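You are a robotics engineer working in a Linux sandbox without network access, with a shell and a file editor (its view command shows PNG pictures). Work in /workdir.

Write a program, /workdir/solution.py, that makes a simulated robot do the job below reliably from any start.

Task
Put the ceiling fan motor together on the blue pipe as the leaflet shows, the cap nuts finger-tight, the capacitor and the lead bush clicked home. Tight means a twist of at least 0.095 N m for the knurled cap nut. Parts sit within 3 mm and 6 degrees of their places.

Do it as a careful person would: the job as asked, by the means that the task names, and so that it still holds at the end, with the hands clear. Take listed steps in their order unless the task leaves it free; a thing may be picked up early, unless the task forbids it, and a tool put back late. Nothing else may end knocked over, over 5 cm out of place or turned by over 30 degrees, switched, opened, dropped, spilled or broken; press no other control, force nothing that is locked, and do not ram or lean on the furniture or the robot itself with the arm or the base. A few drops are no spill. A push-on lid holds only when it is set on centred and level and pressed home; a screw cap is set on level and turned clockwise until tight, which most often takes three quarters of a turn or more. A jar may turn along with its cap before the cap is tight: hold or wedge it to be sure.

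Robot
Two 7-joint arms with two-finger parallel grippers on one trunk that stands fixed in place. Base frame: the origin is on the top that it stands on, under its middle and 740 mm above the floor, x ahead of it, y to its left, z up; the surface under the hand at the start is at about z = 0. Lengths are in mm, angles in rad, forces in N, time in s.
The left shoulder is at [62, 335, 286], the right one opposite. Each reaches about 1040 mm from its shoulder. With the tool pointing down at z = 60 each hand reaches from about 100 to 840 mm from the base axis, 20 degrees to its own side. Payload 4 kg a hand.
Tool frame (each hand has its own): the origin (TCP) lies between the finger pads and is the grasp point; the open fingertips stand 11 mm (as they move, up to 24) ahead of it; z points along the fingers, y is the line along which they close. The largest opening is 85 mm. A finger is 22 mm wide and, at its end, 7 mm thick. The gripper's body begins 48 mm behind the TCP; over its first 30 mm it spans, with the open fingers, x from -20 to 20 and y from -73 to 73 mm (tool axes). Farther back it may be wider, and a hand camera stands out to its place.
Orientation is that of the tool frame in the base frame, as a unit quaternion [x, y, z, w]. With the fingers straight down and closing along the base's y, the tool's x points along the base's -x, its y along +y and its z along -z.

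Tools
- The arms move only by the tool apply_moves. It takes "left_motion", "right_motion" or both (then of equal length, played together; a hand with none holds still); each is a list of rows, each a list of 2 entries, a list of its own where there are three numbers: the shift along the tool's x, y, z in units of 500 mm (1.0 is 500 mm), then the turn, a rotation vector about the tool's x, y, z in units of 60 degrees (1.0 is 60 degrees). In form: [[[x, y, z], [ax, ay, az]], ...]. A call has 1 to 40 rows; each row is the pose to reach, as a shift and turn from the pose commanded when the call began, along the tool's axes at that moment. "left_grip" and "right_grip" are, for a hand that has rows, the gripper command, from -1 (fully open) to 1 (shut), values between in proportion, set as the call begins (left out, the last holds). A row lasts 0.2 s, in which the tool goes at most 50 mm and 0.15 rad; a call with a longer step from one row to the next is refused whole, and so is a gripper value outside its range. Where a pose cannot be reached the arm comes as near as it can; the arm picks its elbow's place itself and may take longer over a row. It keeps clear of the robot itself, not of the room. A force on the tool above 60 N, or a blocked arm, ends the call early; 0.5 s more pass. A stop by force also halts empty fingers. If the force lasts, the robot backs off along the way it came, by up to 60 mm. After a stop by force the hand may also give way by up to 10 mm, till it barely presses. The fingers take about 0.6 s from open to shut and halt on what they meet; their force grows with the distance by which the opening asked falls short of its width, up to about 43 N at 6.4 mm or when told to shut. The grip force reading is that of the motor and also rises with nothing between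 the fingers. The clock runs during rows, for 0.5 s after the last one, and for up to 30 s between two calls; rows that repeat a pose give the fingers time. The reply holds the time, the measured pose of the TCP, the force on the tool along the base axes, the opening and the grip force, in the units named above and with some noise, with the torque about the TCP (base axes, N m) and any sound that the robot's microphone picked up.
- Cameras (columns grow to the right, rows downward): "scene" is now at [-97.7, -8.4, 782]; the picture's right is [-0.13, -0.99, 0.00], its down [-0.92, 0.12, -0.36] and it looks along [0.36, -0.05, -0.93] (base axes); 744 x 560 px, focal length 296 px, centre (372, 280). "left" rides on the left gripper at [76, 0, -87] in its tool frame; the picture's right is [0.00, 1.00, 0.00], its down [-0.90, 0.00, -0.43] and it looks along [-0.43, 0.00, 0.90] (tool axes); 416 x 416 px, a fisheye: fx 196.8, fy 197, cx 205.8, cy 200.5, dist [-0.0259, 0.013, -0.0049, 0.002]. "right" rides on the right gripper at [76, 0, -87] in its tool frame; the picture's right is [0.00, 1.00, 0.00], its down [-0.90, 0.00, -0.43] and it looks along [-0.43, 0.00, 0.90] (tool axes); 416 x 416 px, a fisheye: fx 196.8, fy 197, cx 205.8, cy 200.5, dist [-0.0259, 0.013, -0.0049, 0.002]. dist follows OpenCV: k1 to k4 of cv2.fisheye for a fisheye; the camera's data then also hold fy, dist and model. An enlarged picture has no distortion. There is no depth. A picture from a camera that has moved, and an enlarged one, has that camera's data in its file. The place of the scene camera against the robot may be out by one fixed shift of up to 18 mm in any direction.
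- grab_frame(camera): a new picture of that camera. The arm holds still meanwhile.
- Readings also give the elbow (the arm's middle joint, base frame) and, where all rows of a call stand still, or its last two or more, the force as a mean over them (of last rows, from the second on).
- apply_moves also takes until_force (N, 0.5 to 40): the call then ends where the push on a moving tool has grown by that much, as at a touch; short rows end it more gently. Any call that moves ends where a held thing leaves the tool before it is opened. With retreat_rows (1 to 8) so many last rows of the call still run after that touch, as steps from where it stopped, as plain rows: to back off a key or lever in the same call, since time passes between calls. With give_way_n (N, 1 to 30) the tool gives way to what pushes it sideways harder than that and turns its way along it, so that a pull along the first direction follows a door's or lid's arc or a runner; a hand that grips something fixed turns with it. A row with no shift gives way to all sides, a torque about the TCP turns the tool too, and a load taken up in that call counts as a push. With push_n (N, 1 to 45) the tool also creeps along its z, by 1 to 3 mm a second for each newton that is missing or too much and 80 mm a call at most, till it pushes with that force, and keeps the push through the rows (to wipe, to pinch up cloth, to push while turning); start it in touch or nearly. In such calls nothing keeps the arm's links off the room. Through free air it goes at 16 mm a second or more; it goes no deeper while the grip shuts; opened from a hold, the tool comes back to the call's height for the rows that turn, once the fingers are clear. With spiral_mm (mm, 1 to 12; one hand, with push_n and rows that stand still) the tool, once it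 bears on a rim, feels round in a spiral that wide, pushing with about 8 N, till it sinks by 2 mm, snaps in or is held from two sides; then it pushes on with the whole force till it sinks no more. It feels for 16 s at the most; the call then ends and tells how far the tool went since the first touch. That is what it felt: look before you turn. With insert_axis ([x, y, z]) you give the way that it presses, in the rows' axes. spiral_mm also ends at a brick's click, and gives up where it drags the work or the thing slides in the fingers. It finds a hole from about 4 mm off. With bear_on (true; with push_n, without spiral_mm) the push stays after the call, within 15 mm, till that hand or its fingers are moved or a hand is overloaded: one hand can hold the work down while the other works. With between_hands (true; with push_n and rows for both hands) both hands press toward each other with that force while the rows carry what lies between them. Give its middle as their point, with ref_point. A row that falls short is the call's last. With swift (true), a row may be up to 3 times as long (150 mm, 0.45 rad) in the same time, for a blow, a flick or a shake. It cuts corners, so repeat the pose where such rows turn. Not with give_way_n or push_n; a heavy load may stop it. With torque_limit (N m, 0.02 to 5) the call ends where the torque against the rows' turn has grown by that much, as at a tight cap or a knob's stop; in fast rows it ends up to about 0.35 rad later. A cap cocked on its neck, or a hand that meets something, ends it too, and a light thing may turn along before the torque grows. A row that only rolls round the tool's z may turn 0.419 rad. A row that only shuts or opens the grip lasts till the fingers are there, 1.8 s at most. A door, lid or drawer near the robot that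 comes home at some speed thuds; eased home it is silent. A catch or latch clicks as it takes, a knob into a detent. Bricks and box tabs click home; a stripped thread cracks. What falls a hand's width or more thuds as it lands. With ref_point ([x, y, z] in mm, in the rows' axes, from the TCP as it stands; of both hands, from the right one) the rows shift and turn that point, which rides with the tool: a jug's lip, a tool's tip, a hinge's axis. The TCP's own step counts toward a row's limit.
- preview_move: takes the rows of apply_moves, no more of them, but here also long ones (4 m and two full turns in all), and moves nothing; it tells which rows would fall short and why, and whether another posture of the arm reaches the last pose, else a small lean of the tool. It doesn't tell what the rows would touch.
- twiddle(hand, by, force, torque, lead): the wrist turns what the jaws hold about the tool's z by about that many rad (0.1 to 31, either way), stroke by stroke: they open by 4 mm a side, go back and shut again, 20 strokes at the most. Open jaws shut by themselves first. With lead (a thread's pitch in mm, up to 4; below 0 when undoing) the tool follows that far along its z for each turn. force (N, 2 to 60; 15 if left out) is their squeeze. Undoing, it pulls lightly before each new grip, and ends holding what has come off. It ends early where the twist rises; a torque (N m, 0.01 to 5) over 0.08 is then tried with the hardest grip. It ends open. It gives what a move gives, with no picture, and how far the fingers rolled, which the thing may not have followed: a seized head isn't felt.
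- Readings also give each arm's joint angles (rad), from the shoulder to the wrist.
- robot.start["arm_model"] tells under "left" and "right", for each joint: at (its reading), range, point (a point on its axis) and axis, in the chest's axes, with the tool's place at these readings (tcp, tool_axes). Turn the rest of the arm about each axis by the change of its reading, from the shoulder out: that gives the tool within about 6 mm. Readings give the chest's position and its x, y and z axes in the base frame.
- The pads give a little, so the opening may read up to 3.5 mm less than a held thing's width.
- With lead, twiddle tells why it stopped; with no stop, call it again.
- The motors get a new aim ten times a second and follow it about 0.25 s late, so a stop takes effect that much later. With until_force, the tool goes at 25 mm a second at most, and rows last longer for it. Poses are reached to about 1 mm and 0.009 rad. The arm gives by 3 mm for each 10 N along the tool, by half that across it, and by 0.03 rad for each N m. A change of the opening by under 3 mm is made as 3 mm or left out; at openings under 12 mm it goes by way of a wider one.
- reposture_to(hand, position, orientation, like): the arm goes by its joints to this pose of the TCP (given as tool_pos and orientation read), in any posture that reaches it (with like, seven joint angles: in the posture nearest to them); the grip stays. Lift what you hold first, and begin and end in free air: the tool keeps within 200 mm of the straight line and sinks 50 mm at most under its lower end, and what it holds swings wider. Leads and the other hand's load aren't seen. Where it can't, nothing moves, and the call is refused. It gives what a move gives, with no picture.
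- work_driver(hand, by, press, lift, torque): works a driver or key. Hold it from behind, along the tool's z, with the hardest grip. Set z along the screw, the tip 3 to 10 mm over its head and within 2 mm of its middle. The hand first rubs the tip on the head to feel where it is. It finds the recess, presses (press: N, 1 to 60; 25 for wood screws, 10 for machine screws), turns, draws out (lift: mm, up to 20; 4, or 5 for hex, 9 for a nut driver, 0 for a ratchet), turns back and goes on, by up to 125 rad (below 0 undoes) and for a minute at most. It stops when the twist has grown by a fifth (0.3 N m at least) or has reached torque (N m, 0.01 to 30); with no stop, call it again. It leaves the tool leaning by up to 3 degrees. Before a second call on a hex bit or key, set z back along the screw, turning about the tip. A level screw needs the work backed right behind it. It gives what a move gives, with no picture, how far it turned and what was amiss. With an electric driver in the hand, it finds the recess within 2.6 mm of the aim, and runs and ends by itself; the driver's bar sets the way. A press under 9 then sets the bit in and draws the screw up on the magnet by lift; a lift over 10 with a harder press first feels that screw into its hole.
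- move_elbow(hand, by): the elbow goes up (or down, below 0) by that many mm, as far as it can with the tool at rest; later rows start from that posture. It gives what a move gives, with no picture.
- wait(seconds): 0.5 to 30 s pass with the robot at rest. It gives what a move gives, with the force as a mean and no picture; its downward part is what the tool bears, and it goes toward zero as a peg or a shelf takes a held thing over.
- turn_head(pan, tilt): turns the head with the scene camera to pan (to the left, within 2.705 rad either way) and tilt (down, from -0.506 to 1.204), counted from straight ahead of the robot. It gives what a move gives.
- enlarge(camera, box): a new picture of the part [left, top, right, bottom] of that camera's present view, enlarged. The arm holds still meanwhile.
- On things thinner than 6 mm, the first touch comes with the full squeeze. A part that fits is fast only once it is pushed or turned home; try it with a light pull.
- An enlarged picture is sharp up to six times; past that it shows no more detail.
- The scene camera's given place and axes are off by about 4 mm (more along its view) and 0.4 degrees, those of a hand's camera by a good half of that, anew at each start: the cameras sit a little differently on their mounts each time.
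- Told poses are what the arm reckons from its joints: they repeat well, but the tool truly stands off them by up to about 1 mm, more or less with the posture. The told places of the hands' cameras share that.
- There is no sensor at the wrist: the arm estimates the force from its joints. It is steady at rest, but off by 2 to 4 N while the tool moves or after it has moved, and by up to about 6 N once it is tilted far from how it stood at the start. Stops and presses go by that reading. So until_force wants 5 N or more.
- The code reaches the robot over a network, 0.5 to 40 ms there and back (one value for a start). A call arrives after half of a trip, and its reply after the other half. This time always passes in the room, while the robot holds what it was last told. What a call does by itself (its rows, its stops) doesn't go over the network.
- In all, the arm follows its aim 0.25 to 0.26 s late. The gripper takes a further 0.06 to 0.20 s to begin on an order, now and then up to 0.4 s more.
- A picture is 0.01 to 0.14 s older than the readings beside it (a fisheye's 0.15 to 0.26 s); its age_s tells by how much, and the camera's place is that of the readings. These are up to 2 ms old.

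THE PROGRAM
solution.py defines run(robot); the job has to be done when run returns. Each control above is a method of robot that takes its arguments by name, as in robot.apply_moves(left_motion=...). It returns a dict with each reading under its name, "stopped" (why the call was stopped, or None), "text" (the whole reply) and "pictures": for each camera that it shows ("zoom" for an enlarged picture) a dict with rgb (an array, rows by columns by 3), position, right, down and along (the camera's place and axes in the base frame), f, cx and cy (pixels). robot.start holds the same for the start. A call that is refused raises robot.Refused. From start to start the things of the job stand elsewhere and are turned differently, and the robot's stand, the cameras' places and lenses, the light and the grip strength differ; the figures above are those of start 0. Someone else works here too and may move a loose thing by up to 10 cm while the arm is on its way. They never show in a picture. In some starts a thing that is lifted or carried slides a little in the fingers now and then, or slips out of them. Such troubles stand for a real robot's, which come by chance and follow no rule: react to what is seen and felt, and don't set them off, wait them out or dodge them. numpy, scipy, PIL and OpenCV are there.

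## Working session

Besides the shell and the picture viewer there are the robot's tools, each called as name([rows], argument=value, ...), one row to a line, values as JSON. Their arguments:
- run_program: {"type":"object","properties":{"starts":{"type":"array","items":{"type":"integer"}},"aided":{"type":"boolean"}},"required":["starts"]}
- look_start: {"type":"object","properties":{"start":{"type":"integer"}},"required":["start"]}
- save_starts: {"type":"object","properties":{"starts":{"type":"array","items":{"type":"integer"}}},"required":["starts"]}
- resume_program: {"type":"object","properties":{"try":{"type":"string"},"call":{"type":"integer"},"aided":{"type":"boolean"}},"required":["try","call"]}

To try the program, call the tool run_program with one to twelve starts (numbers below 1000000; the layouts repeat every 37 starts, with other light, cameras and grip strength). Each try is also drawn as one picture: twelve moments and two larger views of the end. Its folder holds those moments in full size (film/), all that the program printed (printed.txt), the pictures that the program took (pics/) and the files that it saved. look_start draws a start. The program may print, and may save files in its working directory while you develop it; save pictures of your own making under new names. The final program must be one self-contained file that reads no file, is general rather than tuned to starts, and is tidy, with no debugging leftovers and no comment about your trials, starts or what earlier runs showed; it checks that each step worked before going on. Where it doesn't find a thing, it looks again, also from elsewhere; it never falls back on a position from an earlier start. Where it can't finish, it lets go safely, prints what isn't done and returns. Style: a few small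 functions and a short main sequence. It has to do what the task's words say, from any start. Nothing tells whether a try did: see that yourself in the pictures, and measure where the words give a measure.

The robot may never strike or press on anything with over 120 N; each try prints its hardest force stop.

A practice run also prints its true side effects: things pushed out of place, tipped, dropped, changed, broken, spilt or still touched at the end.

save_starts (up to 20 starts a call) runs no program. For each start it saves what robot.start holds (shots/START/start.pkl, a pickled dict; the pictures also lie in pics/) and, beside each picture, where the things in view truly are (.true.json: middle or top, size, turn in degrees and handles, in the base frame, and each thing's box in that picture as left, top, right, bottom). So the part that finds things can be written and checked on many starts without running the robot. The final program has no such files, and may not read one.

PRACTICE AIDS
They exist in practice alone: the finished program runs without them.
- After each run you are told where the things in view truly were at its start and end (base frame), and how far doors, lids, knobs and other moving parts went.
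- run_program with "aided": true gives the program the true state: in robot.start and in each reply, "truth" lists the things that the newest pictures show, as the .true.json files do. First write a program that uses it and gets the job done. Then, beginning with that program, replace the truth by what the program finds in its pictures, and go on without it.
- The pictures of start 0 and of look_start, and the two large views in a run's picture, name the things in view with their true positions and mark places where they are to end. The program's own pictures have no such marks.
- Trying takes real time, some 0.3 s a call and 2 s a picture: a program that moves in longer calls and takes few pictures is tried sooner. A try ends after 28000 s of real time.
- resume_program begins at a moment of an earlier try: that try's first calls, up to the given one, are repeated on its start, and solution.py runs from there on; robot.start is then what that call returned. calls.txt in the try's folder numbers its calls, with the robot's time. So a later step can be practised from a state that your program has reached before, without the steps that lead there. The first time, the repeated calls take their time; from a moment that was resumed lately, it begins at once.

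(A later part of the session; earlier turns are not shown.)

```bash
cd /workdir && cat src/d_arm.py
```

```text
# ---------------------------------------------------------------- an arm

UPPER_ARM, FOREARM, HAND = 420.8, 314.4, 309.5
LIMITS = np.array([3, 2.15, 3, 2.5, 3, 2, 3])
OPEN = 85.


def fingertip(gap):
    """How far the fingertips stand ahead of the TCP."""
    return np.sqrt(56 ** 2 - (gap / 2 - 6.2) ** 2) - 31.8


def hand_balls(poses, gap):
    """Balls (x, y, z, radius) that fill the hand and its camera at each of these poses."""
    half, tip = gap / 2, fingertip(gap)
    finger = (7.3, 3.5, 4, 3.7), (7.3, 3.5, 12, 3.7), (5, 7, 23, 7), (5, 8, 35, 7), (5, 16, 44, 8), (5, 23.5, 53, 8)
    side = [(way * x, half + y, tip - z, radius) for x, y, z, radius in finger for way in (-1, 1)]
    side += [(0, 56 + .12 * gap, -76, 14), (0, 25, -68, 20), (58, 30, -152, 27)]
    middle = [(0, 0, -68, 20), (0, 0, -115, 40), (-35, 0, -102, 22), (45, 0, -110, 25), (81, 0, -99, 22),
              (58, 0, -152, 27), (0, 0, -170, 46), (0, 0, -240, 46), (0, 0, -HAND, 50)]
    balls = np.vstack([side, np.array(side) * (1, -1, 1, 1), middle])
    return np.vstack([np.column_stack([carry(pose, balls[:, :3]), balls[:, 3]]) for pose in poses])


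class Arm:
    def __init__(self, robot, side):
        self.robot, self.side, self.left = robot, side, 1 if side == 'left' else -1
        self.shoulder = np.array([60., 330. * self.left, 286.])
        self.heard_snap = False
        self.call('wait', seconds=.5)
        self.lens = carried_view(inv(self.pose), robot.grab_frame(camera=side)['pictures'][side])
        self.lens_error = np.zeros(6)
        self.load = None    # the thing in the fingers, with its pose in the tool frame
        self.parked = False

    def call(self, control, **arguments):
        """Returns why the control was stopped, if it was."""
        try:
            self.reply = getattr(self.robot, control)(**arguments)
        except self.robot.Refused as refusal:
            raise NoWay(f'{control} was refused: {refusal}')
        self.gap = self.reply[f'{self.side}_finger_gap']
        self.pose = shift(*self.reply[f'{self.side}_tool_pos'])
        self.pose[:3, :3] = Rotation.from_quat(self.reply[f'{self.side}_orientation']).as_matrix()
        self.heard_snap |= 'snap' in self.reply['text'].partition('heard:')[2]
        return self.reply['stopped']

    def joints_for(self, pose):
        """Joint angles that reach the pose with the elbow up, or None."""
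        wrist = at(pose) - HAND * pose[:3, 2] - self.shoulder
        reach, swing = length(wrist), np.arctan2(wrist[1], wrist[0])
        if not 250 < reach < 730:
            return None
        shoulder = np.arccos(wrist[2] / reach) - np.arccos((UPPER_ARM ** 2 + reach ** 2 - FOREARM ** 2) / (2 * UPPER_ARM * reach))
        elbow = np.arccos((reach ** 2 - UPPER_ARM ** 2 - FOREARM ** 2) / (2 * UPPER_ARM * FOREARM))
        hand = (turn(z=swing) @ turn(y=shoulder + elbow)).T @ pose @ turn(z=np.pi)
        way = 1 if hand[0, 2] >= -.5 * abs(hand[1, 2]) else -1
        return np.array([swing, shoulder, 0, elbow, np.arctan2(way * hand[1, 2], way * hand[0, 2]),
                         way * np.arccos(np.clip(hand[2, 2], -1, 1)), np.arctan2(way * hand[2, 1], -way * hand[2, 0])])

    def pose_for(self, joints):
        swing, shoulder, _, elbow, twist, bend, roll = joints
        wrist = shift(*self.shoulder) @ turn(z=swing) @ turn(y=shoulder) @ shift(z=UPPER_ARM) @ turn(y=elbow) @ shift(z=FOREARM)
        return wrist @ turn(z=twist) @ turn(y=bend) @ turn(z=roll - np.pi) @ shift(z=HAND)

    def swung(self, pose, share):
        """The pose swung round the shoulder, from straight ahead (share 0) to where it is (share 1)."""
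        x, y, _ = at(pose) - HAND * pose[:3, 2] - self.shoulder
        return shift(*self.shoulder) @ turn(z=(share - 1) * np.arctan2(y, x)) @ shift(*-self.shoulder) @ pose

    def jump(self, pose):
        """Goes to the pose by the joints, and back again if it meets something."""
        signs = (-1, 1, 1, 1, 1, 1, 1) if self.left > 0 else (1, 1, -1, 1, -1, 1, -1)
        joints, start = self.joints_for(pose), self.pose
        if joints is None:
            raise Failed('the arm cannot get there')
        self.parked = False
        stopped = self.reposture(pose, like=(joints * signs).tolist())
        if stopped and 'left the tool' not in stopped:
            self.reposture(start)
        if stopped:
            raise Failed(stopped)

    def reposture(self, pose, **like):
        return self.call('reposture_to', hand=self.side, position=at(pose).tolist(),
                         orientation=Rotation.from_matrix(pose[:3, :3]).as_quat().tolist(), **like)

    def rows(self, poses):
        changes = [inv(self.pose) @ pose for pose in poses]
        return {f'{self.side}_motion': [[(at(c) / 500).tolist(), (spin(c) * 3 / np.pi).tolist()] for c in changes]}

    def line(self, goal, step):
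        change = inv(self.pose) @ goal
        count = min(int(max(length(at(change)) / step, length(spin(change)) / .14)) + 1, 39)
        return [self.pose @ shift(*at(change) * t) @ turn(*spin(change) * t) for t in np.arange(1, count + 1) / count]

    def glide(self, goal):
        return self.call('apply_moves', **self.rows(self.line(goal, 20 if self.load else 30) + [goal]))

    def move(self, goal):
        """Goes to the pose in a straight line through free air."""
        stopped = self.glide(goal)
        if stopped or not alike(self.pose, goal, 6, .06):
            raise Failed(stopped or 'the arm fell short')

    def feel(self, goal, force=7., step=2.):
        """Goes slowly towards the pose until it meets this force."""
        self.call('apply_moves', until_force=force, **self.rows(self.line(goal, step)))

    def spiral(self):
        """Feels round for the way down."""
        self.call('apply_moves', push_n=10, spiral_mm=4, insert_axis=(-self.pose[2, :3]).tolist(), **self.rows([self.pose]))

    def can_follow(self, poses):
        return 'fall short' not in self.robot.preview_move(**self.rows(poses))['text']

    def grip(self, gap):
        if abs(gap - self.gap) > 3:
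            self.call('apply_moves', **{f'{self.side}_grip': 1 - 2 * gap / OPEN}, **self.rows([self.pose]))

    def holds(self, kind):
        return kind.width - 4.5 < self.gap < kind.width + 2.5

    def lost_load(self):
        """Whether the load has left the fingers; if so it is forgotten."""
        self.call('wait', seconds=1)
        if not self.holds(self.load.kind):
            self.load = None
        return not self.load

    def foot(self):
        """How high the foot of the load is."""
        return (self.pose @ self.load.pose)[2, 3]

    def camera(self, pose):
        return carried_view(pose, self.lens)

    def look(self, points):
        """An enlarged picture of these points from the hand's camera."""
        pixels = project(self.camera(self.pose), points)
        middle = np.clip((pixels.max(0) + pixels.min(0)) / 2, 35, 381)
        half = max(35, np.ptp(pixels, axis=0).max() / 2 + 12)
        box = np.clip([*(middle - half), *(middle + half)], 0, 416)
        return corrected(self.robot.enlarge(camera=self.side, box=box.tolist())['pictures']['zoom'], self.lens_error)

    def look_at(self, pose, edges):
        return self.look(outline(self.camera(self.pose), pose, edges)[0])
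```

```bash
cd /workdir && cat src/e_bench.py
```

```text
# ---------------------------------------------------------------- what is known of the table

ROBOT = np.array([rod(52, 75), rod(34, 135, 36, bottom=100), rod(35, 200, -10), rod(40, 400, -45, bottom=200),
                  rod(52, 340, 60, 330), rod(52, 340, 60, -330)])


class Bench:
    def __init__(self, plan):
        housings, leaflets = plan.find(HOUSING_ON_PIPE), plan.find(LEAFLET)
        if not housings or not leaflets:
            raise Failed('the housing or the leaflet is not to be seen')
        self.leaflet, self.walls = leaflets[0][1], plan.table()
        self.set_site(housings[0][1] @ turn(z=np.round(heading(self.leaflet) / (np.pi / 2) - 1) * np.pi / 2))
        self.loose, self.upset = [], set()    # the things on the table, and the names of parts that may have fallen
        self.unseen = self.spots = np.zeros((0, 2))
        self.clearance = np.zeros(0)

    def set_site(self, pose):
        """Notes where the empty housing stands on the pipe; its x is towards the right of the leaflet."""
        self.site, self.housing = at_height(pose, 0), Thing('housing', at_height(pose, ON_PIPE))
        self.fixed = [Thing('pipe', self.site), self.housing]

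    def room(self, balls, loose):
        """The distance from each ball to each obstacle: tubes, the leaflet on its easel, and the walls."""
        x, y, inner, outer, bottom, top = np.vstack([ROBOT] + [thing.solids() for thing in self.fixed + loose]).T
        radial = np.hypot(balls[:, :1] - x, balls[:, 1:2] - y)
        side, level = np.maximum(inner - radial, radial - outer), np.maximum(bottom - balls[:, 2:3], balls[:, 2:3] - top)
        tubes = np.where((side > 0) & (level > 0), np.hypot(side, level), np.maximum(side, level))
        x, y, z = carry(inv(self.leaflet), balls[:, :3]).T
        leaflet = np.max([.5 * z - .866 * (x + 16), abs(y) - 222, z - 268, x - 190], 0)
        walls = np.minimum(balls[:, :2] - self.walls[0] + (100, 0), self.walls[1] - balls[:, :2]).min(1)
        return np.column_stack([tubes, leaflet, np.where(balls[:, 2] > 30, walls, 999)]) - balls[:, 3:]

    def room_at(self, places, height, loose):
        return self.room(raised(raised(places, height), 0), loose).min(1)

    def others(self, thing):
        """What the hand has to keep clear of when it takes this thing."""
        return [other for other in self.loose if other is not thing and (thing.name, other.name) != ('washer', 'rail')]

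    def hidden(self, eye, point, loose):
        line = point + (eye - point) * np.linspace(.1, 1, 120)[:, None] ** 2
        return self.room(raised(line, 0), loose)[:, :-1].min() < 0

    def update(self, plan):
        """Takes in the things that the plan shows, and forgets those that it shows to be gone."""
        found, fitted = [], {thing.name for thing in self.fixed} - {'nut', 'washer'}
        old = [thing for thing in self.loose if plan.bare(thing) < .9 and (thing.score or not plan.takes_in(thing))]
        for name, kind in KINDS.items():
            for score, pose in plan.find(kind) if kind.marks else ():
                new = Thing(name, pose, score)
                bigger = [thing for thing in old if thing.kind.radius > 1.4 * kind.radius and thing.part != new.part]
                if new.part not in fitted and plan.takes_in(new) and not self.explained(new, plan, found + bigger):
                    found.append(self.settled(new, plan, found + old))
                    old = [thing for thing in old
                           if not new.stands_for(thing) and not (thing.part == new.part and plan.bare(thing) > .4)]
        self.loose = found + old
        for name, level in product(sorted(self.upset - fitted), (8, 44, 88)):
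            self.find_on_things(plan, name.replace('stator', 'leaning stator'), level)
        self.unseen = self.unseen[plan.covered(self.unseen)]

    def find_on_things(self, plan, name, level):
        """Takes in parts that seem to have fallen onto the motor or another thing of about this height."""
        kind, known = KINDS[name], self.fixed + self.loose
        x, y, inner, outer, _, top = np.vstack([thing.solids() for thing in known]).T
        for score, pose in plan.find(replace(kind, level=kind.level + level, least=.8 * kind.least), 240):
            radial = np.hypot(x - pose[0, 3], y - pose[1, 3])
            floor = top[(inner - 3 < radial) & (radial < outer + 3) & (outer > 20)].max(initial=-99)
            new = Thing(name, at_height(pose, floor), score / 2)
            if abs(floor - level) < 12 and not any(new.stands_for(thing) for thing in known if thing.part == new.part):
                self.loose.append(new)

    def explained(self, thing, plan, known):
        """Whether the line of sight to a supposed thing meets one that is known."""
        level = thing.kind.level if thing.name == 'washer' else 5
        end = np.append(plan.slide(at(thing.pose)[:2], thing.kind.level, level), level)
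        return self.hidden(plan.eye, end, known) or self.room(raised([end], 4), known).min() < 0

    def settled(self, thing, plan, known):
        """The thing as it lies: the housing maybe on the pipe, a washer on its rail, a capacitor's print towards x."""
        xy = at(thing.pose)[:2]
        if thing.name == 'lying capacitor':
            ahead, behind = (plan.share_at('lighter', thing, way * patch(range(4, 18), range(-7, 8))) for way in (1, -1))
            thing.pose = thing.pose @ turn(z=np.pi * (behind > ahead))
        if thing.name == 'housing':
            on_pipe = shift(*plan.slide(xy, thing.kind.level, HOUSING_ON_PIPE.level), ON_PIPE)
            thing.pose = (on_pipe if apart(on_pipe, self.site) < 40 else thing.pose) @ turn(z=heading(self.site))
        if thing.name == 'washer':
            thing.pose = shift(*plan.slide(xy, thing.kind.level, 3))
            for rail in (other for other in known if other.name == 'rail'):
                x, y, _ = carry(inv(rail.pose), np.append(xy, 0))
                if abs(x) < 85 and abs(y) < 23:
                    z, yaw = (RIDGE, 0) if abs(y) < 7.5 else (LEDGE, np.sign(y) * np.pi / 2)
                    thing.pose = shift(*xy, z) @ turn(z=heading(rail.pose) + yaw)
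        return thing

    def start_over(self, plan):
        """Takes in a plan of the whole table."""
        self.walls, self.leaflet = plan.table(), (plan.find(LEAFLET) or [(0, self.leaflet)])[0][1]
        cells, self.spots = (patch(*(np.arange(low + 20, high - 15, step) for low, high in self.walls.T)) for step in (10, 25))
        x, y, _ = carry(inv(self.leaflet), raised(cells, 0)).T
        self.unseen = cells[((x < -25) | (abs(y) > 240)) & (length(cells) > 100)]
        self.update(plan)
        sure = [thing for thing in self.loose if thing.score > .65 or thing.kind.radius > 20]
        self.unseen = self.unseen[(self.room_at(self.unseen, 2, sure) > 7) & (self.room_at(self.unseen, 40, []) > 5)]
        self.clearance = plan.clearance(self.spots)

    def hiding_place(self):
        """Places that no camera has seen, the middle of them first; wide ones near the housing are likeliest."""
        near = length(self.unseen[:, None] - self.unseen) < 70
        best = np.argmax(np.minimum(near.sum(1), 50) - length(self.unseen - at(self.site)[:2]) / 8)
        others = self.unseen[near[best]]
        return np.vstack([self.unseen[best], others[::1 + len(others) // 8]])

    def mark_seen(self, eye, middle):
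        distances = length(self.unseen - middle)
        self.unseen = self.unseen[[d > 110 or self.hidden(eye, np.append(xy, 5), self.loose)
                                   for xy, d in zip(self.unseen, distances)]]

    def free_spots(self, radius):
        """(cost, xy) of the best bare places for a thing this big."""
        room = np.min([self.clearance, *(self.room_at(self.spots, z, self.loose) for z in (2, 40))], 0) - radius
        away = length(self.spots - at(self.site)[:2]) - radius
        costs = away / 60 + np.maximum(50 - room, 0) / 4 + np.maximum(200 - self.spots[:, 0], 0) / 20
        costs[(room < 8) | (away < 120)] = np.inf
        return [(costs[i], self.spots[i]) for i in np.argsort(costs)[:80] if costs[i] < np.inf]

    def count(self, name):
        return sum(thing.part == name for thing in self.loose)

    def lacks(self, names):
        """Whether fewer parts are known than this list names."""
        return any(self.count(name) < names.count(name) for name in names)

    def in_the_way(self, name):
        """The parts that may crowd the one of this name, or cover it if it is not known, the likeliest first."""
        wanted = [thing for thing in self.loose if thing.part == name]
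        others = [thing for thing in self.loose if thing.kind.width and thing.part != name]
        if not wanted:
            return sorted((thing for thing in others if thing.kind.radius > 50), key=lambda thing: thing.kind.radius)
        gaps = {thing: apart(thing.pose, wanted[0].pose) - thing.kind.radius for thing in others}
        return sorted((thing for thing in others if gaps[thing] < 70), key=gaps.get)
```

```bash
cd /workdir && cat src/f_steps.py src/g_shop.py
```

```text
# ---------------------------------------------------------------- the steps of the leaflet

@dataclass(eq=False)
class Step:
    """Heights are those of the part's foot; xy and the guide are in the frame of the site."""
    name: str
    home: float = 0.          # where it ends
    held: float = 0.          # where it comes to rest in the fingers
    entry: float = 0.         # where it can first meet something
    guide: tuple = ()         # edges to aim it by, and their height
    xy: tuple = (0., 0.)
    yaws: tuple = FULL_TURN   # the headings it may have
    slack: float = 4.5        # how much higher it may seem to rest
    finish: str = ''
    aside: Thing = None       # instead of all that: this thing is to be moved to a free place

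    def seat(self, site, yaw):
        return site @ shift(*self.xy, self.home) @ turn(z=yaw)

    def takes(self, thing):
        return thing.part == self.name and (not self.aside or apart(thing.pose, self.aside.pose) < thing.kind.radius + 25)


FLANGE, SHAFT = (KINDS['housing'].edges + STUD_ENDS, ON_PIPE), (KINDS['stator'].edges[:1], 44.7)
HOUSING = Step('housing', ON_PIPE, ON_PIPE, 49, (KINDS['pipe'].edges, 0), yaws=(0.,))
STEPS = (
    Step('black bearing', 44, 46.5, 98, FLANGE, slack=2),
    Step('stator', 45, 45, 98, (KINDS['black bearing'].edges, 44)),
    Step('spacer', 82, 91, 163, SHAFT),
    Step('blue bearing', 91, 92.5, 163, SHAFT),
    Step('cover', 83, 83, 163, FLANGE, yaws=FULL_TURN[::6]),
    *(Step('washer', 86.6, 91, 98, ((end,), ON_PIPE), xy) for xy, end in zip(STUDS, STUD_ENDS)),
    *(Step('nut', 90, 96, 98, ((end,), ON_PIPE), xy, slack=2, finish='screw') for xy, end in zip(STUDS, STUD_ENDS)),
    Step('clip', 111, 111, 163, SHAFT, yaws=(0.,)),
    Step('capacitor', 114, 118.8, 163, (KINDS['clip'].edges, 111), (CUP, 0), finish='click'),
    Step('bush', 153, 153.8, 163, SHAFT, finish='click'))
SMALL_PARTS = [step.name for step in STEPS if KINDS[step.name].radius < 50 and step.name != 'washer']


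# ---------------------------------------------------------------- choosing how to go about it

CLEAR = 190.    # fingertips and loads travel at this height
SPARE = 12.     # the fingers open this much wider than the part


@dataclass
class Grasp:
    arm: Arm
    thing: Thing       # as it is known on the table
    part: Thing        # as it will be held: a lying capacitor may be taken as one that is to stand
    grip: np.ndarray   # the tool in the part's frame
    firm: bool         # if not, it is by the edge of the pads, and only good for getting the part out of a corner

    @property
    def pose(self):
        return self.part.pose @ self.grip

    @property
    def gap(self):
        return self.part.kind.width + (SPARE if self.firm else SPARE / 2)

    @property
    def flush(self):
        """Whether the part is so thin that the fingertips have to touch what it lies on."""
        return 0 < carry(self.grip, fingertip(self.part.kind.width) * UP)[2] < 1

    @property
    def load(self):
        return Thing(self.part.name.replace('leaning ', ''), inv(self.grip))


def grip_pose(kind, side, lean, depth, inset):
    """The tool in the frame of a part; the lower corner of the fingertips is this high and this far off the axis."""
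    tips = shift(np.sign(lean) * (11 * np.cos(lean) - inset), 0, depth + 11 * abs(np.sin(lean)))
    return turn(z=side) @ tips @ pointing(0, lean) @ shift(z=-fingertip(kind.width))


def ways_to_raise(part):
    """(cost, part, grip, firm) of each way to take a part that lies on its side, so that it can be stood up."""
    kind = part.kind
    for lean in 1.13, .96, .8:
        beyond = min(5.5, (kind.radius - 1 - 11 * np.cos(lean)) / np.sin(lean))
        grip = turn(z=downhill(part.pose)) @ shift(z=kind.height / 2) @ pointing(0, lean) @ shift(z=beyond - fingertip(kind.width))
        yield 5 * (1.13 - lean) + 5 * max(0, 1 - beyond), part, grip, True


def ways_to_hold(thing):
    """(cost, part, grip, firm) of each way to take a thing."""
    if thing.pose[2, 2] < .45:
        yield from ways_to_raise(thing)
        return
    kind, lying = thing.kind, thing.name == 'lying capacitor'
    tilted = thing.name == 'washer' and thing.pose[2, 2] < .99
    on_ridge, on_ledge = (thing.name == 'washer' and not tilted and abs(thing.pose[2, 3] - z) < 2 for z in (RIDGE, LEDGE))
    depth = -2.5 if on_ridge else kind.grip
    offset = turn(z=downhill(thing.pose)) @ shift(x=-5) if tilted else shift(x=6 * on_ledge)
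    sides, leans = ((0, np.pi), (0,)) if tilted or on_ledge else ((0, np.pi) if on_ridge else kind.sides, kind.leans)
    for side, lean in product(sides, leans):
        inset = min(11 * np.cos(lean), 2.5 / max(np.tan(abs(lean)), 1e-6))
        cost = 15 * lying + (lean != 0) * (2 + 30 * (0 < depth < 1)) + 12 * lean ** 2
        yield cost, thing, offset @ grip_pose(kind, side, lean, depth, inset), True
    if thing.part in SMALL_PARTS:
        for side, lean in product(kind.sides, (.17, .26, .35, -.17, -.26, -.35)):
            yield 25 + 15 * lying, thing, grip_pose(kind, side, lean, 1, 17), False
    for end in (0, np.pi) if lying else ():
        for cost, *way in ways_to_raise(Thing('capacitor', thing.pose @ turn(z=end) @ shift(-24, 0, 13.5) @ turn(y=np.pi / 2))):
            yield cost + 13 * end, *way


def lifted(pose, load=None):
    """The pose raised until the fingertips and the load are at travelling height."""
    height = min(carry(pose, (0, 0, 24))[2], (pose @ load.pose)[2, 3] if load else np.inf)
    return shift(z=max(0, CLEAR - height)) @ pose


def way_to_pick(grasp):
    """The grasp, the pose from which it is aimed, and the one above that."""
    hover = grasp.pose @ shift(z=-60)
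    return [grasp.pose, hover, lifted(hover, grasp.load)]


def way_to_fit(seat, step, load):
    """The pose with the load at rest, one over it, one from which the guide is seen past the load, and one above."""
    rest, over = (at_height(seat, z) @ inv(load.pose) for z in (step.held, step.entry + 25))
    aside = shift(*unit(over[:2, 0]) * -(load.kind.solids[0][3] + 15)) @ over
    return [rest, over, aside, lifted(aside, load)]


def letting_go(load):
    """The tool pose that stands the load on the origin; one that is upside down is tipped over instead."""
    pose = inv(load.pose)
    if load.name.startswith('upturned') and pose[2, 2] > -.6:
        pose = pointing(0, -1.05 if load.part == 'clip' else -.44)
        pose = shift(z=-Thing(load.name, pose @ load.pose).bottom()) @ pose
    return shift(z=max(0, -lowest(hand_balls([pose], load.kind.width + SPARE)))) @ pose


def lowest(balls):
    return (balls[:, 2] - 1.2 * balls[:, 3]).min()


def between(path, count=5):
    return [shift(*(at(b) - at(a)) * t) @ a for a, b in zip(path, path[1:]) for t in np.arange(count) / count] + path[-1:]


def load_balls(poses, load):
    return raised(np.vstack([Thing(load.name, pose @ load.pose).rims() for pose in poses]), 0)


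def crowding(bench, balls, loose):
    """A cost for coming near things; infinite on touching one."""
    room = bench.room(balls, loose).min(0)
    return np.inf if room.min() < -1.5 else .15 * (np.maximum(12 - room, 0) ** 2).sum()


def path_cost(bench, arm, path, gap, loose):
    """What speaks against taking the hand through these poses, the last of them first; infinite if it cannot."""
    joints = [arm.joints_for(pose) for pose in path]
    if any(q is None or (abs(q) > LIMITS).any() for q in joints):
        return np.inf
    balls = hand_balls(between(path), gap)
    if lowest(balls) < -1.5:
        return np.inf
    now = None if arm.parked else arm.joints_for(arm.pose)
    strain = max(0, (np.abs(joints) - LIMITS + .3).max()) + max(0, .75 - min(q[3] for q in joints))
    over_other_arm = apart(path[0] @ shift(z=-HAND), shift(*arm.shoulder * (1, -1, 1)))
    strain += .2 * max(0, abs(joints[0][4]) - .8) + max(0, 170 - over_other_arm) / 20
    cost = crowding(bench, balls, loose) + 20 * strain + 10 * max(0, np.ptp(joints, axis=0).max() - .9)
    if joints[-1][0] * arm.left > 1.2:
        swing = hand_balls([arm.swung(path[-1], share) for share in np.arange(.3, 1, .1)], gap)
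        cost += 4 + min(30, crowding(bench, swing + (0, 0, 0, 10), []))
    return cost + (3 if now is None else .3 * abs(joints[-1] - now).max()) + .2 * abs(joints[0][6])


def cheapest(options, further_cost):
    """The best of the (cost, option) pairs once the further cost is added, or None."""
    best, least = None, np.inf
    for cost, option in sorted(options, key=lambda pair: pair[0]):
        if cost >= least:
            break
        cost += further_cost(option, least - cost)
        if cost < least:
            best, least = option, cost
    return best


# ---------------------------------------------------------------- getting about

def porch(arm):
    return shift(330, 330 * arm.left, 340) @ pointing(0)


def leg_cost(bench, arm, start, end):
    """What speaks against going by the joints from one pose to the next: little room, or a wide swing."""
    a, b = arm.joints_for(start), arm.joints_for(end)
    if a is None or b is None:
        return 1e4
    passed = [arm.pose_for(a + (b - a) * t) for t in np.linspace(0, 1, 25)]
    balls = np.vstack([hand_balls(passed, arm.gap)] + ([load_balls(passed, arm.load)] if arm.load else []))
    room = min(bench.room(balls, bench.loose).min(), (balls[:, 2] - balls[:, 3]).min() - 40)
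    track, line = np.array([at(pose) for pose in passed]), np.linspace(at(start), at(end), 25)
    swing = max(length(track[:, None] - line).min(1).max() - 190, line[:, 2].min() - track[:, 2].min() - 45)
    return 10 * max(0, 20 - room) + max(0, swing)


def routes(bench, arm, pose):
    """Ways from where the hand is to a pose, each a list of poses, the best first."""
    middle = shift(330, 120 * arm.left, 340) @ pointing(-.66 * arm.left)
    above, ahead = [shift(z=90) @ arm.pose, shift(z=90) @ pose], [arm.swung(arm.pose, 0), arm.swung(pose, 0)]
    ways = [[], above[:1], above[1:], [middle], [porch(arm)], ahead[:1], ahead[1:], above, [above[0], middle, above[1]],
            [ahead[0], middle], [middle, ahead[1]]]
    while ways:
        best = cheapest([(rank, rank) for rank in range(len(ways))], lambda rank, _: sum(
            leg_cost(bench, arm, a, b) for a, b in zip([arm.pose, *ways[rank]], [*ways[rank], pose])))
        yield ways.pop(best) + [pose]


def go(bench, arm, pose):
    """Takes a hand to a pose in free air, by a way round where the direct one is tight or refused."""
    if alike(arm.pose, pose, 40, .2):
        return arm.move(pose)
    withdraw(arm, [])
    for route in islice(routes(bench, arm, pose), 4):
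        with suppress(NoWay):
            for point in route:
                arm.jump(point)
            return
    raise Failed('the arm finds no way there')


def withdraw(arm, poses):
    """Backs out through these poses and up to travelling height, also where a move ends early."""
    for pose in poses + [None]:
        for _ in range(2):
            goal = lifted(arm.pose, arm.load) if pose is None else pose
            if not alike(arm.pose, goal, 6, .06):
                arm.glide(goal)


def park(bench, arm):
    """Takes a hand up, out of the way of the other one and of the head's view."""
    if not arm.parked:
        go(bench, arm, porch(arm)) if bench else arm.jump(porch(arm))
        arm.jump(shift(550, 330 * arm.left, 620) @ pointing(0, 1.3))
        arm.parked = True


def viewpoint(bench, arms, points, eyes):
    """An arm and a pose that aim its camera at the first point and show the others, away from these places if it can."""
    options = []
    for arm, yaw, lean in product(arms, FULL_TURN[::2], (0, -.35, .245, .7)):
        tool = shift(z=CLEAR + 25) @ pointing(yaw, lean)
        eye, sight = arm.camera(tool)['position'], tool[:3, :3] @ (-.15, 0, 1)
        pose = shift(*(points[0] - eye - sight * (points[0, 2] - eye[2]) / sight[2])) @ tool
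        nearness = sum(length(arm.camera(pose)['position'] - used) < 110 for used in eyes)
        options.append((6 * lean ** 2 + 10 * nearness, (arm, pose)))

    def further_cost(option, limit):
        arm, pose = option
        cost, eye = path_cost(bench, arm, [pose], OPEN, bench.loose), arm.camera(pose)['position']
        return cost + (cost < limit and 16 * np.mean([bench.hidden(eye, point, bench.loose) for point in points]))

    return cheapest(options, further_cost)


def round_about(point, radius):
    return point + raised(np.vstack([(0, 0), ring(radius, count=6)]), 0)


# ---------------------------------------------------------------- measuring and fitting one part

def check_hold(arm):
    """Looks how the load sits in the fingers, since it may have slid."""
    load, kind = arm.load, arm.load.kind
    sunk = [shift(*arm.pose[2, :3] * -depth) @ load.pose for depth in np.arange(0, min(25, kind.height - kind.grip), 3)]
    view = arm.look(np.vstack([outline(arm.camera(arm.pose), arm.pose @ pose, kind.edges)[0] for pose in sunk]))
    pivot, rim = shift(*carry(load.pose, (kind.grip + 5) * UP)), raised(ring(kind.solids[0][3]), 0)

    def measure(pose, spread=(.7, .2, .3, .005, .015, .02), reach=2.5):
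        def slid(x):
            return pivot @ shift(*x[:3]) @ turn(*x[3:5]) @ inv(pivot) @ pose @ turn(z=x[5])

        x, quality = fit(lambda x: [(view, arm.pose @ slid(x), kind.edges)], spread, reach)
        return quality, length(carry(slid(x), rim) - carry(load.pose, rim)).max(), slid(x)

    quality, moved, pose = measure(load.pose)
    if quality < .6 or moved > 1.5:
        others = [measure(load.pose, (4, .3, 4, .005, .08, .08), 6), *map(measure, sunk[1:])]
        quality, moved, pose = max((quality + .1 * (moved < 1.5), moved, pose), *others, key=lambda result: result[0])
    if quality > .25 and moved > .8:
        load.pose = pose


def aimed_seat(bench, arm, step, seat):
    """The seat, corrected by a close look at the step's guide."""
    edges, height = step.guide
    expected = bench.site @ shift(z=height)
    found, quality = refine([arm.look_at(expected, edges)], expected, edges, (1.5, 1.5, .2, 0, 0, .03))
    return found @ inv(expected) @ seat if quality > .2 else seat


def lower(arm, step, seat):
    """Lowers the load to its seat, and feels round for the way in if it comes to rest too high."""
    def tool(foot):
        return at_height(seat, foot) @ inv(arm.load.pose)

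    arm.heard_snap, highest = False, step.held + step.slack
    arm.move(tool(step.entry + 25))
    arm.move(tool(step.entry + 4))
    arm.feel(tool(step.held - 2.5))
    if arm.foot() > highest:
        check_hold(arm)
    for _ in range(2):
        if arm.foot() > highest:
            arm.spiral()
            if arm.foot() > step.held:
                arm.feel(shift(z=step.held - 2.5 - arm.foot()) @ arm.pose)
    if arm.foot() > highest or not arm.holds(arm.load.kind):
        raise Failed('it did not go down into its place')


def click(arm, step):
    """Presses the load home."""
    for force in 12, 20, 30:
        if not arm.heard_snap:
< truncated lines 326-472 >
                self.bench.unseen = self.bench.unseen[length(self.bench.unseen - places[0]) > 20]
                self.look_into(raised(places, 5))

    def study(self, thing):
        """Finds what a plan does not show: how a big or a fallen part leans, and where it has its studs or holes."""
        kind, fallen = thing.kind, thing.name in self.bench.upset - {'capacitor', 'stator'}
        count = 3 if fallen else {'cover': 1, 'housing': 2, 'leaning stator': 2}.get(thing.name, 0)
        top, views = carry(thing.pose, kind.height * UP), []
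        for _ in range(count):
            arm = self.vantage(round_about(top, 10), [self.at_work()]) if views else self.at_work()
            views.append(arm.look(np.vstack([round_about(at(thing.pose), 1.3 * kind.radius + 10), round_about(top, kind.radius)])))
        if fallen:
            thing.pose = tumbled(views, thing)
            if kind.mouth and thing.pose[2, 2] > .8 and clearness(views, thing.pose[None], [kind.mouth], .8)[0] < .2:
                thing.name = 'upturned ' + thing.name
        if thing.name == 'cover':
            pose = refine(views, thing.pose, kind.edges[:1], (3, 3, fallen, .02 * fallen, .02 * fallen, 0), 5)[0]
            thing.pose = turned_to_studs(views, pose, -RED, 2)
        if thing.name == 'housing':
            thing.pose = turned_to_studs(views, refine(views, thing.pose, kind.edges, (6, 6, 6, .1, .1, 0), 8)[0], STEEL, 59)
        if thing.name == 'leaning stator':
            thing.name = 'stator'
            thing.pose = refine(views, tilted_stator(views, thing.pose), thing.kind.edges, (2, 2, 2, .03, .03, 0), 4)[0]

    # ------------------------------------------------------------ planning

    def plan_fit(self, arm, load, step):
        """The seat, turned as suits the arm best, or None if the load cannot be fitted as it is held."""
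        if step.aside or load.name != step.name or -load.pose[2, 2] < np.cos(load.kind.lean):
            return None
        seats = [step.seat(self.bench.site, yaw) for yaw in step.yaws]
        options = [(self.doubt(arm, seat @ inv(load.pose)), seat) for seat in seats]
        return cheapest(options, lambda seat, _: path_cost(
            self.bench, arm, way_to_fit(seat, step, load), load.kind.width + SPARE, self.bench.loose))

    def plan_rest(self, arm, load):
        """The tool pose that stands the load on a free place where both hands can take it again, or None."""
        bench, gap, release = self.bench, load.kind.width + SPARE, letting_go(load)
        _, part, grip, _ = min(ways_to_hold(Thing(load.name, np.eye(4))), key=lambda way: way[0])

        def further_cost(place, limit):
            cost = path_cost(bench, arm, [place @ release, lifted(place @ release, load)], gap, bench.loose)
            if cost > limit:
                return cost
            again = [path_cost(bench, other, [place @ part.pose @ grip, lifted(place @ part.pose @ grip)], gap, bench.loose)
                     for other in self.arms]
            return cost + min(*again, 40) + min(max(again), 20) / 4

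        yaws = [heading(bench.site)] if load.name == 'housing' else FULL_TURN[::2]
        places = [(cost, shift(*xy) @ turn(z=yaw)) for cost, xy in bench.free_spots(load.kind.radius) for yaw in yaws]
        place = cheapest([(cost + self.doubt(arm, place @ release), place) for cost, place in places], further_cost)
        return None if place is None else place @ release

    def parts_for(self, step):
        """The parts that the step can use, but for those that were often tried in vain."""
        return [thing for thing in self.bench.loose
                if step.takes(thing) and sum(apart(thing.pose, tried) < 30 for _, tried in self.tried) < 5]

    def plan_grasp(self, step):
        """The best way to take a part for this step, or None."""
        def further_cost(grasp, limit):
            arm, others, path = grasp.arm, self.bench.others(grasp.thing), way_to_pick(grasp)
            cost = path_cost(self.bench, arm, path, grasp.gap, others)
            if cost < limit:
                eye = arm.camera(path[1])['position']
                cost += min(30, crowding(self.bench, load_balls(between(path)[1:], grasp.load), others))
                cost += 3 * sum(self.bench.hidden(eye, point, others) for point in grasp.thing.rims()[:12:3])
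            return cost + 12 * (cost < limit and (not grasp.firm or self.plan_fit(arm, grasp.load, step) is None))

        return cheapest([(cost + 20 * (1 - thing.score) + self.doubt(arm, part.pose @ grip), Grasp(arm, thing, part, grip, firm))
                         for thing in self.parts_for(step) for cost, part, grip, firm in ways_to_hold(thing)
                         for arm in self.arms], further_cost)

    def sight(self, step):
        """Finds a part for the step, looks at it and its neighbours from above and plans the grasp."""
        looked, studied = None, []
        for _ in range(10):
            grasp = self.plan_grasp(step)
            thing = grasp.thing if grasp else next((thing for thing in self.parts_for(step) if thing not in studied), None)
            if thing in studied:
                return grasp
            if not thing:
                break
            if looked is not None and apart(thing.pose, looked) < 60:
                self.study(thing)
                studied.append(thing)
            else:
                looked, top = thing.pose, at(thing.pose) + (thing.kind.height + 3) * UP
                self.look_into(round_about(top, thing.kind.radius), [grasp.arm] if grasp else ())
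        raise Missing(f'no {step.name} was found where it can be taken')

    # ------------------------------------------------------------ handling

    def pick(self, step):
        grasp = self.sight(step)
        arm, part, kind, path = grasp.arm, grasp.part, grasp.part.kind, way_to_pick(grasp)
        self.tried.append((arm, grasp.pose))
        grasp.thing.score = 0
        self.travel(arm, path[2])
        if not arm.can_follow(path[1::-1]):
            raise Failed('the arm cannot get there')
        arm.grip(grasp.gap)
        try:
            arm.move(path[1])
            pose = locate(arm.look_at(part.pose, kind.edges), part) if kind.edges else part.pose
            if pose is None:
                raise Failed('it is not there as expected')
            part.pose = pose
            arm.move(grasp.pose @ shift(z=-50))
            arm.feel(grasp.pose, 8, 4)
            if not alike(arm.pose, grasp.pose, 2.5, .03):
                raise Failed('the fingers met something')
            if grasp.flush:
                arm.feel(shift(z=-3.5) @ grasp.pose, 6, 1)
            arm.grip(0)
            if not arm.holds(kind):
                arm.grip(grasp.gap)
                raise Failed('the fingers did not get it')
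            self.take_over(grasp)
        finally:
            withdraw(arm, [arm.pose @ shift(z=-60)] if arm.load else path[1:2])
        if not arm.holds(kind):
            raise Failed('it slipped out')

    def take_over(self, grasp):
        """Notes the part as held, centred by the closing pads, and the place under it as not yet seen."""
        pose = inv(grasp.arm.pose) @ grasp.part.pose
        grasp.arm.load = Thing(grasp.part.name, shift(y=-(inv(grasp.arm.pose) @ grasp.pose)[1, 3]) @ pose)
        self.bench.loose.remove(grasp.thing)
        if grasp.thing.kind.radius > 50:
            self.bench.unseen = np.vstack([self.bench.unseen, at(grasp.thing.pose)[:2] + patch(*[range(-40, 41, 10)] * 2)])
        self.tried.pop()
        self.chances = 3 * grasp.firm

    def set_down(self, arm):
        load, pose = arm.load, self.plan_rest(arm, arm.load)
        if pose is None:
            raise Failed('there is no place to set it down')
        self.tried.append((arm, pose))
        self.travel(arm, lifted(pose, load))
        if not arm.can_follow([pose]):
            raise Failed('the arm cannot get there')
        try:
            highest = (pose @ load.pose)[2, 3] + 6
            arm.move(shift(z=30) @ pose)
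            arm.feel(shift(z=-5) @ pose, 6)
            if arm.foot() > highest and load.kind.edges:
                check_hold(arm)
            if arm.foot() > highest or not arm.holds(load.kind):
                raise Failed('it did not get down to the table')
            standing = arm.pose @ load.pose
            arm.grip(load.kind.width + SPARE + 6)
            arm.load = None
            self.bench.loose.append(Thing(load.name, shift(*at(standing)[:2]) @ turn(z=heading(standing))))
            self.tried.pop()
        finally:
            withdraw(arm, [])

    def put(self, arm, step, seat):
        path, felt = way_to_fit(seat, step, arm.load), False
        self.tried.append((arm, seat @ inv(arm.load.pose)))
        self.chances -= 1
        self.travel(arm, path[3])
        try:
            arm.move(path[2])
            check_hold(arm)
            seat = aimed_seat(self.bench, arm, step, seat)
            lower(arm, step, seat)
            if step.finish == 'click':
                click(arm, step)
            if step.finish == 'screw':
                self.chances = 0
                screw(arm, step)
            elif any(step.xy):
                turn_back(self.bench, arm, step)
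                seat = shift(*(at(arm.pose @ arm.load.pose) - at(seat))[:2]) @ seat
            arm.grip(arm.load.kind.width + SPARE)
            arm.load, felt = None, step.name != 'washer'
            withdraw(arm, [shift(z=50) @ arm.pose])
        except Failed:
            if step.finish or not arm.lost_load():
                raise
            print(f'{step.name}: it slipped out over its place')
        finally:
            withdraw(arm, [])
        self.confirm(arm, Thing(step.name, seat), felt)

    def confirm(self, arm, fitted, felt):
        """Looks whether the part sits in its place; one that was felt to go home is doubted only if it turns up elsewhere."""
        for _ in range(3):
            if is_seated(arm, fitted):
                return self.bench.fixed.append(fitted)
            self.eyes.append(arm.camera(arm.pose)['position'])
            arm = self.vantage(round_about(carry(fitted.pose, (fitted.kind.level + 8) * UP), 10), [arm])
        known = self.bench.count(fitted.name)
        if not felt:
            self.bench.upset.add(fitted.name)
        self.survey()
        if not felt or self.bench.count(fitted.name) > known:
            raise Failed('it is not to be seen in its place')
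        print(f'{fitted.name}: it was felt to go home, but the pictures do not bear that out')
        self.bench.fixed.append(fitted)

    def recover(self, name):
        """Allows for a part of this name having fallen, and looks for it if it has left the fingers."""
        self.bench.upset.add(name)
        if self.holder() and self.holder().lost_load():
            self.survey()

    # ------------------------------------------------------------ the job

    def handle(self, step):
        """Takes a part for the step and fits it, setting it down for a better grip where that is needed."""
        self.tried = []
        for _ in range(16):
            arm = self.holder()
            try:
                if not arm:
                    self.pick(step)
                elif self.chances and (seat := self.plan_fit(arm, arm.load, step)) is not None:
                    return self.put(arm, step, seat)
                elif step.aside:
                    return self.set_down(arm)
                else:
                    self.set_down(arm)
            except Missing:
                raise
            except Failed as trouble:
                print(f'{step.name}: {trouble}')
                self.recover(step.name)
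        raise Failed(f'the {step.name} could not be put in its place')

    def put_aside(self, thing):
        with suppress(Missing):
            self.handle(Step(thing.part, aside=thing))

    def install(self, step):
        """Carries out a step; where its part cannot be had, looks anew, searches, and clears away what may be in the way."""
        cleared, self.eyes = [], []
        for attempt in range(6):
            with suppress(Missing):
                return self.handle(step)
            if attempt % 2:
                if step.name in self.bench.upset:
                    self.look_into(round_about(at(self.bench.site) + 85 * UP, 60))
                self.search([step.name] * (1 + (attempt > 1) * self.bench.count(step.name)))
                continue
            for thing in [t for t in self.bench.in_the_way(step.name) if attempt and t.part not in cleared][:1]:
                cleared.append(thing.part)
                self.put_aside(thing)
            self.survey()
        self.handle(step)

    def take_stock(self):
        """Makes sure of the small parts before the housing is filled, since some may lie in the pipe under it."""
        self.search(SMALL_PARTS)
        if self.bench.lacks(SMALL_PARTS):
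            self.empty_pipe()

    def empty_pipe(self):
        """Lifts the housing off, takes out what lies in the pipe and puts the housing back."""
        bench = self.bench
        bench.loose.append(replace(bench.fixed.pop()))
        self.put_aside(bench.housing)
        for _ in range(6):
            self.look_into(round_about(at(bench.site) + 5 * UP, 53))
            inside = [thing for thing in bench.loose if thing.kind.width and apart(thing.pose, bench.site) < 60]
            if inside:
                self.put_aside(inside[0])
            elif not bench.lacks(SMALL_PARTS):
                break
        self.put_back_housing()

    def put_back_housing(self):
        """Sets the housing on the pipe, and does it again if it has come down turned."""
        bench, site = self.bench, self.bench.site
        for left in 2, 1, 0:
            self.install(HOUSING)
            self.calibrate(self.at_work())
            if not left or alike(bench.site, site, 5, .08):
                return
            bench.loose.append(bench.housing)
            bench.set_site(site)
            bench.fixed.pop()

    def stand_clear(self):
        """Sets down what is still held and takes both hands away."""
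        for arm, _ in product(self.arms, range(3)):
            try:
                if arm.load:
                    self.set_down(arm)
                park(self.bench, arm)
            except Failed as trouble:
                print(f'{arm.side} hand: {trouble}')
                if arm.load:
                    arm.lost_load()


def run(robot):
    fitter, steps = Fitter(robot), list(STEPS)
    try:
        try:
            fitter.prepare()
        except Failed as trouble:
            print(f'Looking again, since {trouble}')
            fitter.prepare()
        fitter.take_stock()
        while steps:
            fitter.install(steps[0])
            steps.pop(0)
    except Failed as trouble:
        print(f'Stopped, since {trouble}. Not fitted:', ', '.join(step.name for step in steps))
    fitter.stand_clear()
```

```bash
cd /workdir && sed -n 1,215p src/g_shop.py
```

```text
# ---------------------------------------------------------------- getting about

def porch(arm):
    return shift(330, 330 * arm.left, 340) @ pointing(0)


def leg_cost(bench, arm, start, end):
    """What speaks against going by the joints from one pose to the next: little room, or a wide swing."""
    a, b = arm.joints_for(start), arm.joints_for(end)
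    if a is None or b is None:
        return 1e4
    passed = [arm.pose_for(a + (b - a) * t) for t in np.linspace(0, 1, 25)]
    balls = np.vstack([hand_balls(passed, arm.gap)] + ([load_balls(passed, arm.load)] if arm.load else []))
    room = min(bench.room(balls, bench.loose).min(), (balls[:, 2] - balls[:, 3]).min() - 40)
    track, line = np.array([at(pose) for pose in passed]), np.linspace(at(start), at(end), 25)
    swing = max(length(track[:, None] - line).min(1).max() - 190, line[:, 2].min() - track[:, 2].min() - 45)
    return 10 * max(0, 20 - room) + max(0, swing)


def routes(bench, arm, pose):
    """Ways from where the hand is to a pose, each a list of poses, the best first."""
    middle = shift(330, 120 * arm.left, 340) @ pointing(-.66 * arm.left)
    above, ahead = [shift(z=90) @ arm.pose, shift(z=90) @ pose], [arm.swung(arm.pose, 0), arm.swung(pose, 0)]
    ways = [[], above[:1], above[1:], [middle], [porch(arm)], ahead[:1], ahead[1:], above, [above[0], middle, above[1]],
            [ahead[0], middle], [middle, ahead[1]]]
    while ways:
        best = cheapest([(rank, rank) for rank in range(len(ways))], lambda rank, _: sum(
            leg_cost(bench, arm, a, b) for a, b in zip([arm.pose, *ways[rank]], [*ways[rank], pose])))
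        yield ways.pop(best) + [pose]


def go(bench, arm, pose):
    """Takes a hand to a pose in free air, by a way round where the direct one is tight or refused."""
    if alike(arm.pose, pose, 40, .2):
        return arm.move(pose)
    withdraw(arm, [])
    for route in islice(routes(bench, arm, pose), 4):
        with suppress(NoWay):
            for point in route:
                arm.jump(point)
            return
    raise Failed('the arm finds no way there')


def withdraw(arm, poses):
    """Backs out through these poses and up to travelling height, also where a move ends early."""
    for pose in poses + [None]:
        for _ in range(2):
            goal = lifted(arm.pose, arm.load) if pose is None else pose
            if not alike(arm.pose, goal, 6, .06):
                arm.glide(goal)


def park(bench, arm):
    """Takes a hand up, out of the way of the other one and of the head's view."""
    if not arm.parked:
        go(bench, arm, porch(arm)) if bench else arm.jump(porch(arm))
        arm.jump(shift(550, 330 * arm.left, 620) @ pointing(0, 1.3))
        arm.parked = True


def viewpoint(bench, arms, points, eyes):
    """An arm and a pose that aim its camera at the first point and show the others, away from these places if it can."""
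    options = []
    for arm, yaw, lean in product(arms, FULL_TURN[::2], (0, -.35, .245, .7)):
        tool = shift(z=CLEAR + 25) @ pointing(yaw, lean)
        eye, sight = arm.camera(tool)['position'], tool[:3, :3] @ (-.15, 0, 1)
        pose = shift(*(points[0] - eye - sight * (points[0, 2] - eye[2]) / sight[2])) @ tool
        nearness = sum(length(arm.camera(pose)['position'] - used) < 110 for used in eyes)
        options.append((6 * lean ** 2 + 10 * nearness, (arm, pose)))

    def further_cost(option, limit):
        arm, pose = option
        cost, eye = path_cost(bench, arm, [pose], OPEN, bench.loose), arm.camera(pose)['position']
        return cost + (cost < limit and 16 * np.mean([bench.hidden(eye, point, bench.loose) for point in points]))

    return cheapest(options, further_cost)


def round_about(point, radius):
    return point + raised(np.vstack([(0, 0), ring(radius, count=6)]), 0)


# ---------------------------------------------------------------- measuring and fitting one part

def check_hold(arm):
    """Looks how the load sits in the fingers, since it may have slid."""
    load, kind = arm.load, arm.load.kind
    sunk = [shift(*arm.pose[2, :3] * -depth) @ load.pose for depth in np.arange(0, min(25, kind.height - kind.grip), 3)]
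    view = arm.look(np.vstack([outline(arm.camera(arm.pose), arm.pose @ pose, kind.edges)[0] for pose in sunk]))
    pivot, rim = shift(*carry(load.pose, (kind.grip + 5) * UP)), raised(ring(kind.solids[0][3]), 0)

    def measure(pose, spread=(.7, .2, .3, .005, .015, .02), reach=2.5):
        def slid(x):
            return pivot @ shift(*x[:3]) @ turn(*x[3:5]) @ inv(pivot) @ pose @ turn(z=x[5])

        x, quality = fit(lambda x: [(view, arm.pose @ slid(x), kind.edges)], spread, reach)
        return quality, length(carry(slid(x), rim) - carry(load.pose, rim)).max(), slid(x)

    quality, moved, pose = measure(load.pose)
    if quality < .6 or moved > 1.5:
        others = [measure(load.pose, (4, .3, 4, .005, .08, .08), 6), *map(measure, sunk[1:])]
        quality, moved, pose = max((quality + .1 * (moved < 1.5), moved, pose), *others, key=lambda result: result[0])
    if quality > .25 and moved > .8:
        load.pose = pose


def aimed_seat(bench, arm, step, seat):
    """The seat, corrected by a close look at the step's guide."""
    edges, height = step.guide
    expected = bench.site @ shift(z=height)
    found, quality = refine([arm.look_at(expected, edges)], expected, edges, (1.5, 1.5, .2, 0, 0, .03))
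    return found @ inv(expected) @ seat if quality > .2 else seat


def lower(arm, step, seat):
    """Lowers the load to its seat, and feels round for the way in if it comes to rest too high."""
    def tool(foot):
        return at_height(seat, foot) @ inv(arm.load.pose)

    arm.heard_snap, highest = False, step.held + step.slack
    arm.move(tool(step.entry + 25))
    arm.move(tool(step.entry + 4))
    arm.feel(tool(step.held - 2.5))
    if arm.foot() > highest:
        check_hold(arm)
    for _ in range(2):
        if arm.foot() > highest:
            arm.spiral()
            if arm.foot() > step.held:
                arm.feel(shift(z=step.held - 2.5 - arm.foot()) @ arm.pose)
    if arm.foot() > highest or not arm.holds(arm.load.kind):
        raise Failed('it did not go down into its place')


def click(arm, step):
    """Presses the load home."""
    for force in 12, 20, 30:
        if not arm.heard_snap:
            arm.feel(shift(z=-16) @ arm.pose, force, 1)
    if not arm.heard_snap and arm.foot() > step.home + .8:
        raise Failed('it did not click')


def turn_back(bench, arm, step):
    """Brings a load back to its bearing if it has dragged the housing or the clip round."""
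    x, y, _ = at(inv(bench.site) @ arm.pose @ arm.load.pose)
    angle = np.angle(complex(x, y) / complex(*step.xy))
    if abs(angle) > .035:
        arm.move(bench.site @ turn(z=-angle) @ inv(bench.site) @ arm.pose)


def screw(arm, step):
    """Runs a nut down until it is tight; takes it off again if it binds at once or never."""
    for count in range(1, 6):
        stopped = arm.call('twiddle', hand=arm.side, by=25, force=15, torque=.15, lead=.8)
        if stopped:
            break
        arm.feel(shift(z=max(step.home + 1.5, step.held - 2.7 * count) - arm.foot()) @ arm.pose)
    if stopped and 'torque' in stopped and count > 1:
        return
    for _ in range(4):
        if arm.gap > 5 and arm.foot() < step.entry + 6:
            arm.call('twiddle', hand=arm.side, by=-25, force=30, lead=-.8)
            arm.grip(0)
            arm.feel(shift(z=step.entry + 8 - arm.foot()) @ arm.pose)
    raise Failed('it did not run down tight')


def is_seated(arm, thing):
    edges = thing.kind.edges
    view = arm.look_at(thing.pose, edges)
    for xy in np.vstack([(0, 0), ring(2, count=4)]):
        found, quality = refine([view], shift(*xy) @ thing.pose, edges, (1, 1, 1.5, 0, 0, .03))
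        if quality > (.5 if thing.name == 'washer' else .3) and alike(found, thing.pose, 3, .09):
            return True
    return False


# ---------------------------------------------------------------- the fitter

class Fitter:
    def __init__(self, robot):
        self.robot, self.arms = robot, [Arm(robot, 'left'), Arm(robot, 'right')]
        self.head_error, self.bench = np.zeros(3), None
        self.tried = []     # the arms and tool poses that were used in vain in this step
        self.eyes = []      # where the hand cameras have looked from in this step
        self.chances = 0    # how often the part may still be offered to its seat as it is held

    def holder(self):
        return next((arm for arm in self.arms if arm.load), None)

    def at_work(self):
        """The arm that is not parked."""
        return self.arms[self.arms[0].parked]

    def doubt(self, arm, pose):
        return sum(20 * alike(pose, tried, 50, .6) + 6 * (apart(pose, tried) < 120) for used, tried in self.tried if used is arm)

    def travel(self, arm, pose):
        for other in self.arms:
            if other is not arm:
                park(self.bench, other)
        if arm.parked:
            arm.jump(porch(arm))
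        go(self.bench, arm, pose)

    # ------------------------------------------------------------ finding things

    def head_view(self, points):
        pixels = project(self.head, points)
        box = np.clip([pixels.min(0), pixels.max(0)], 0, self.head['rgb'].shape[1::-1]).ravel()
        view = self.robot.enlarge(camera='scene', box=box.tolist())['pictures']['zoom']
        return dict(view, position=view['position'] + self.head_error)
```

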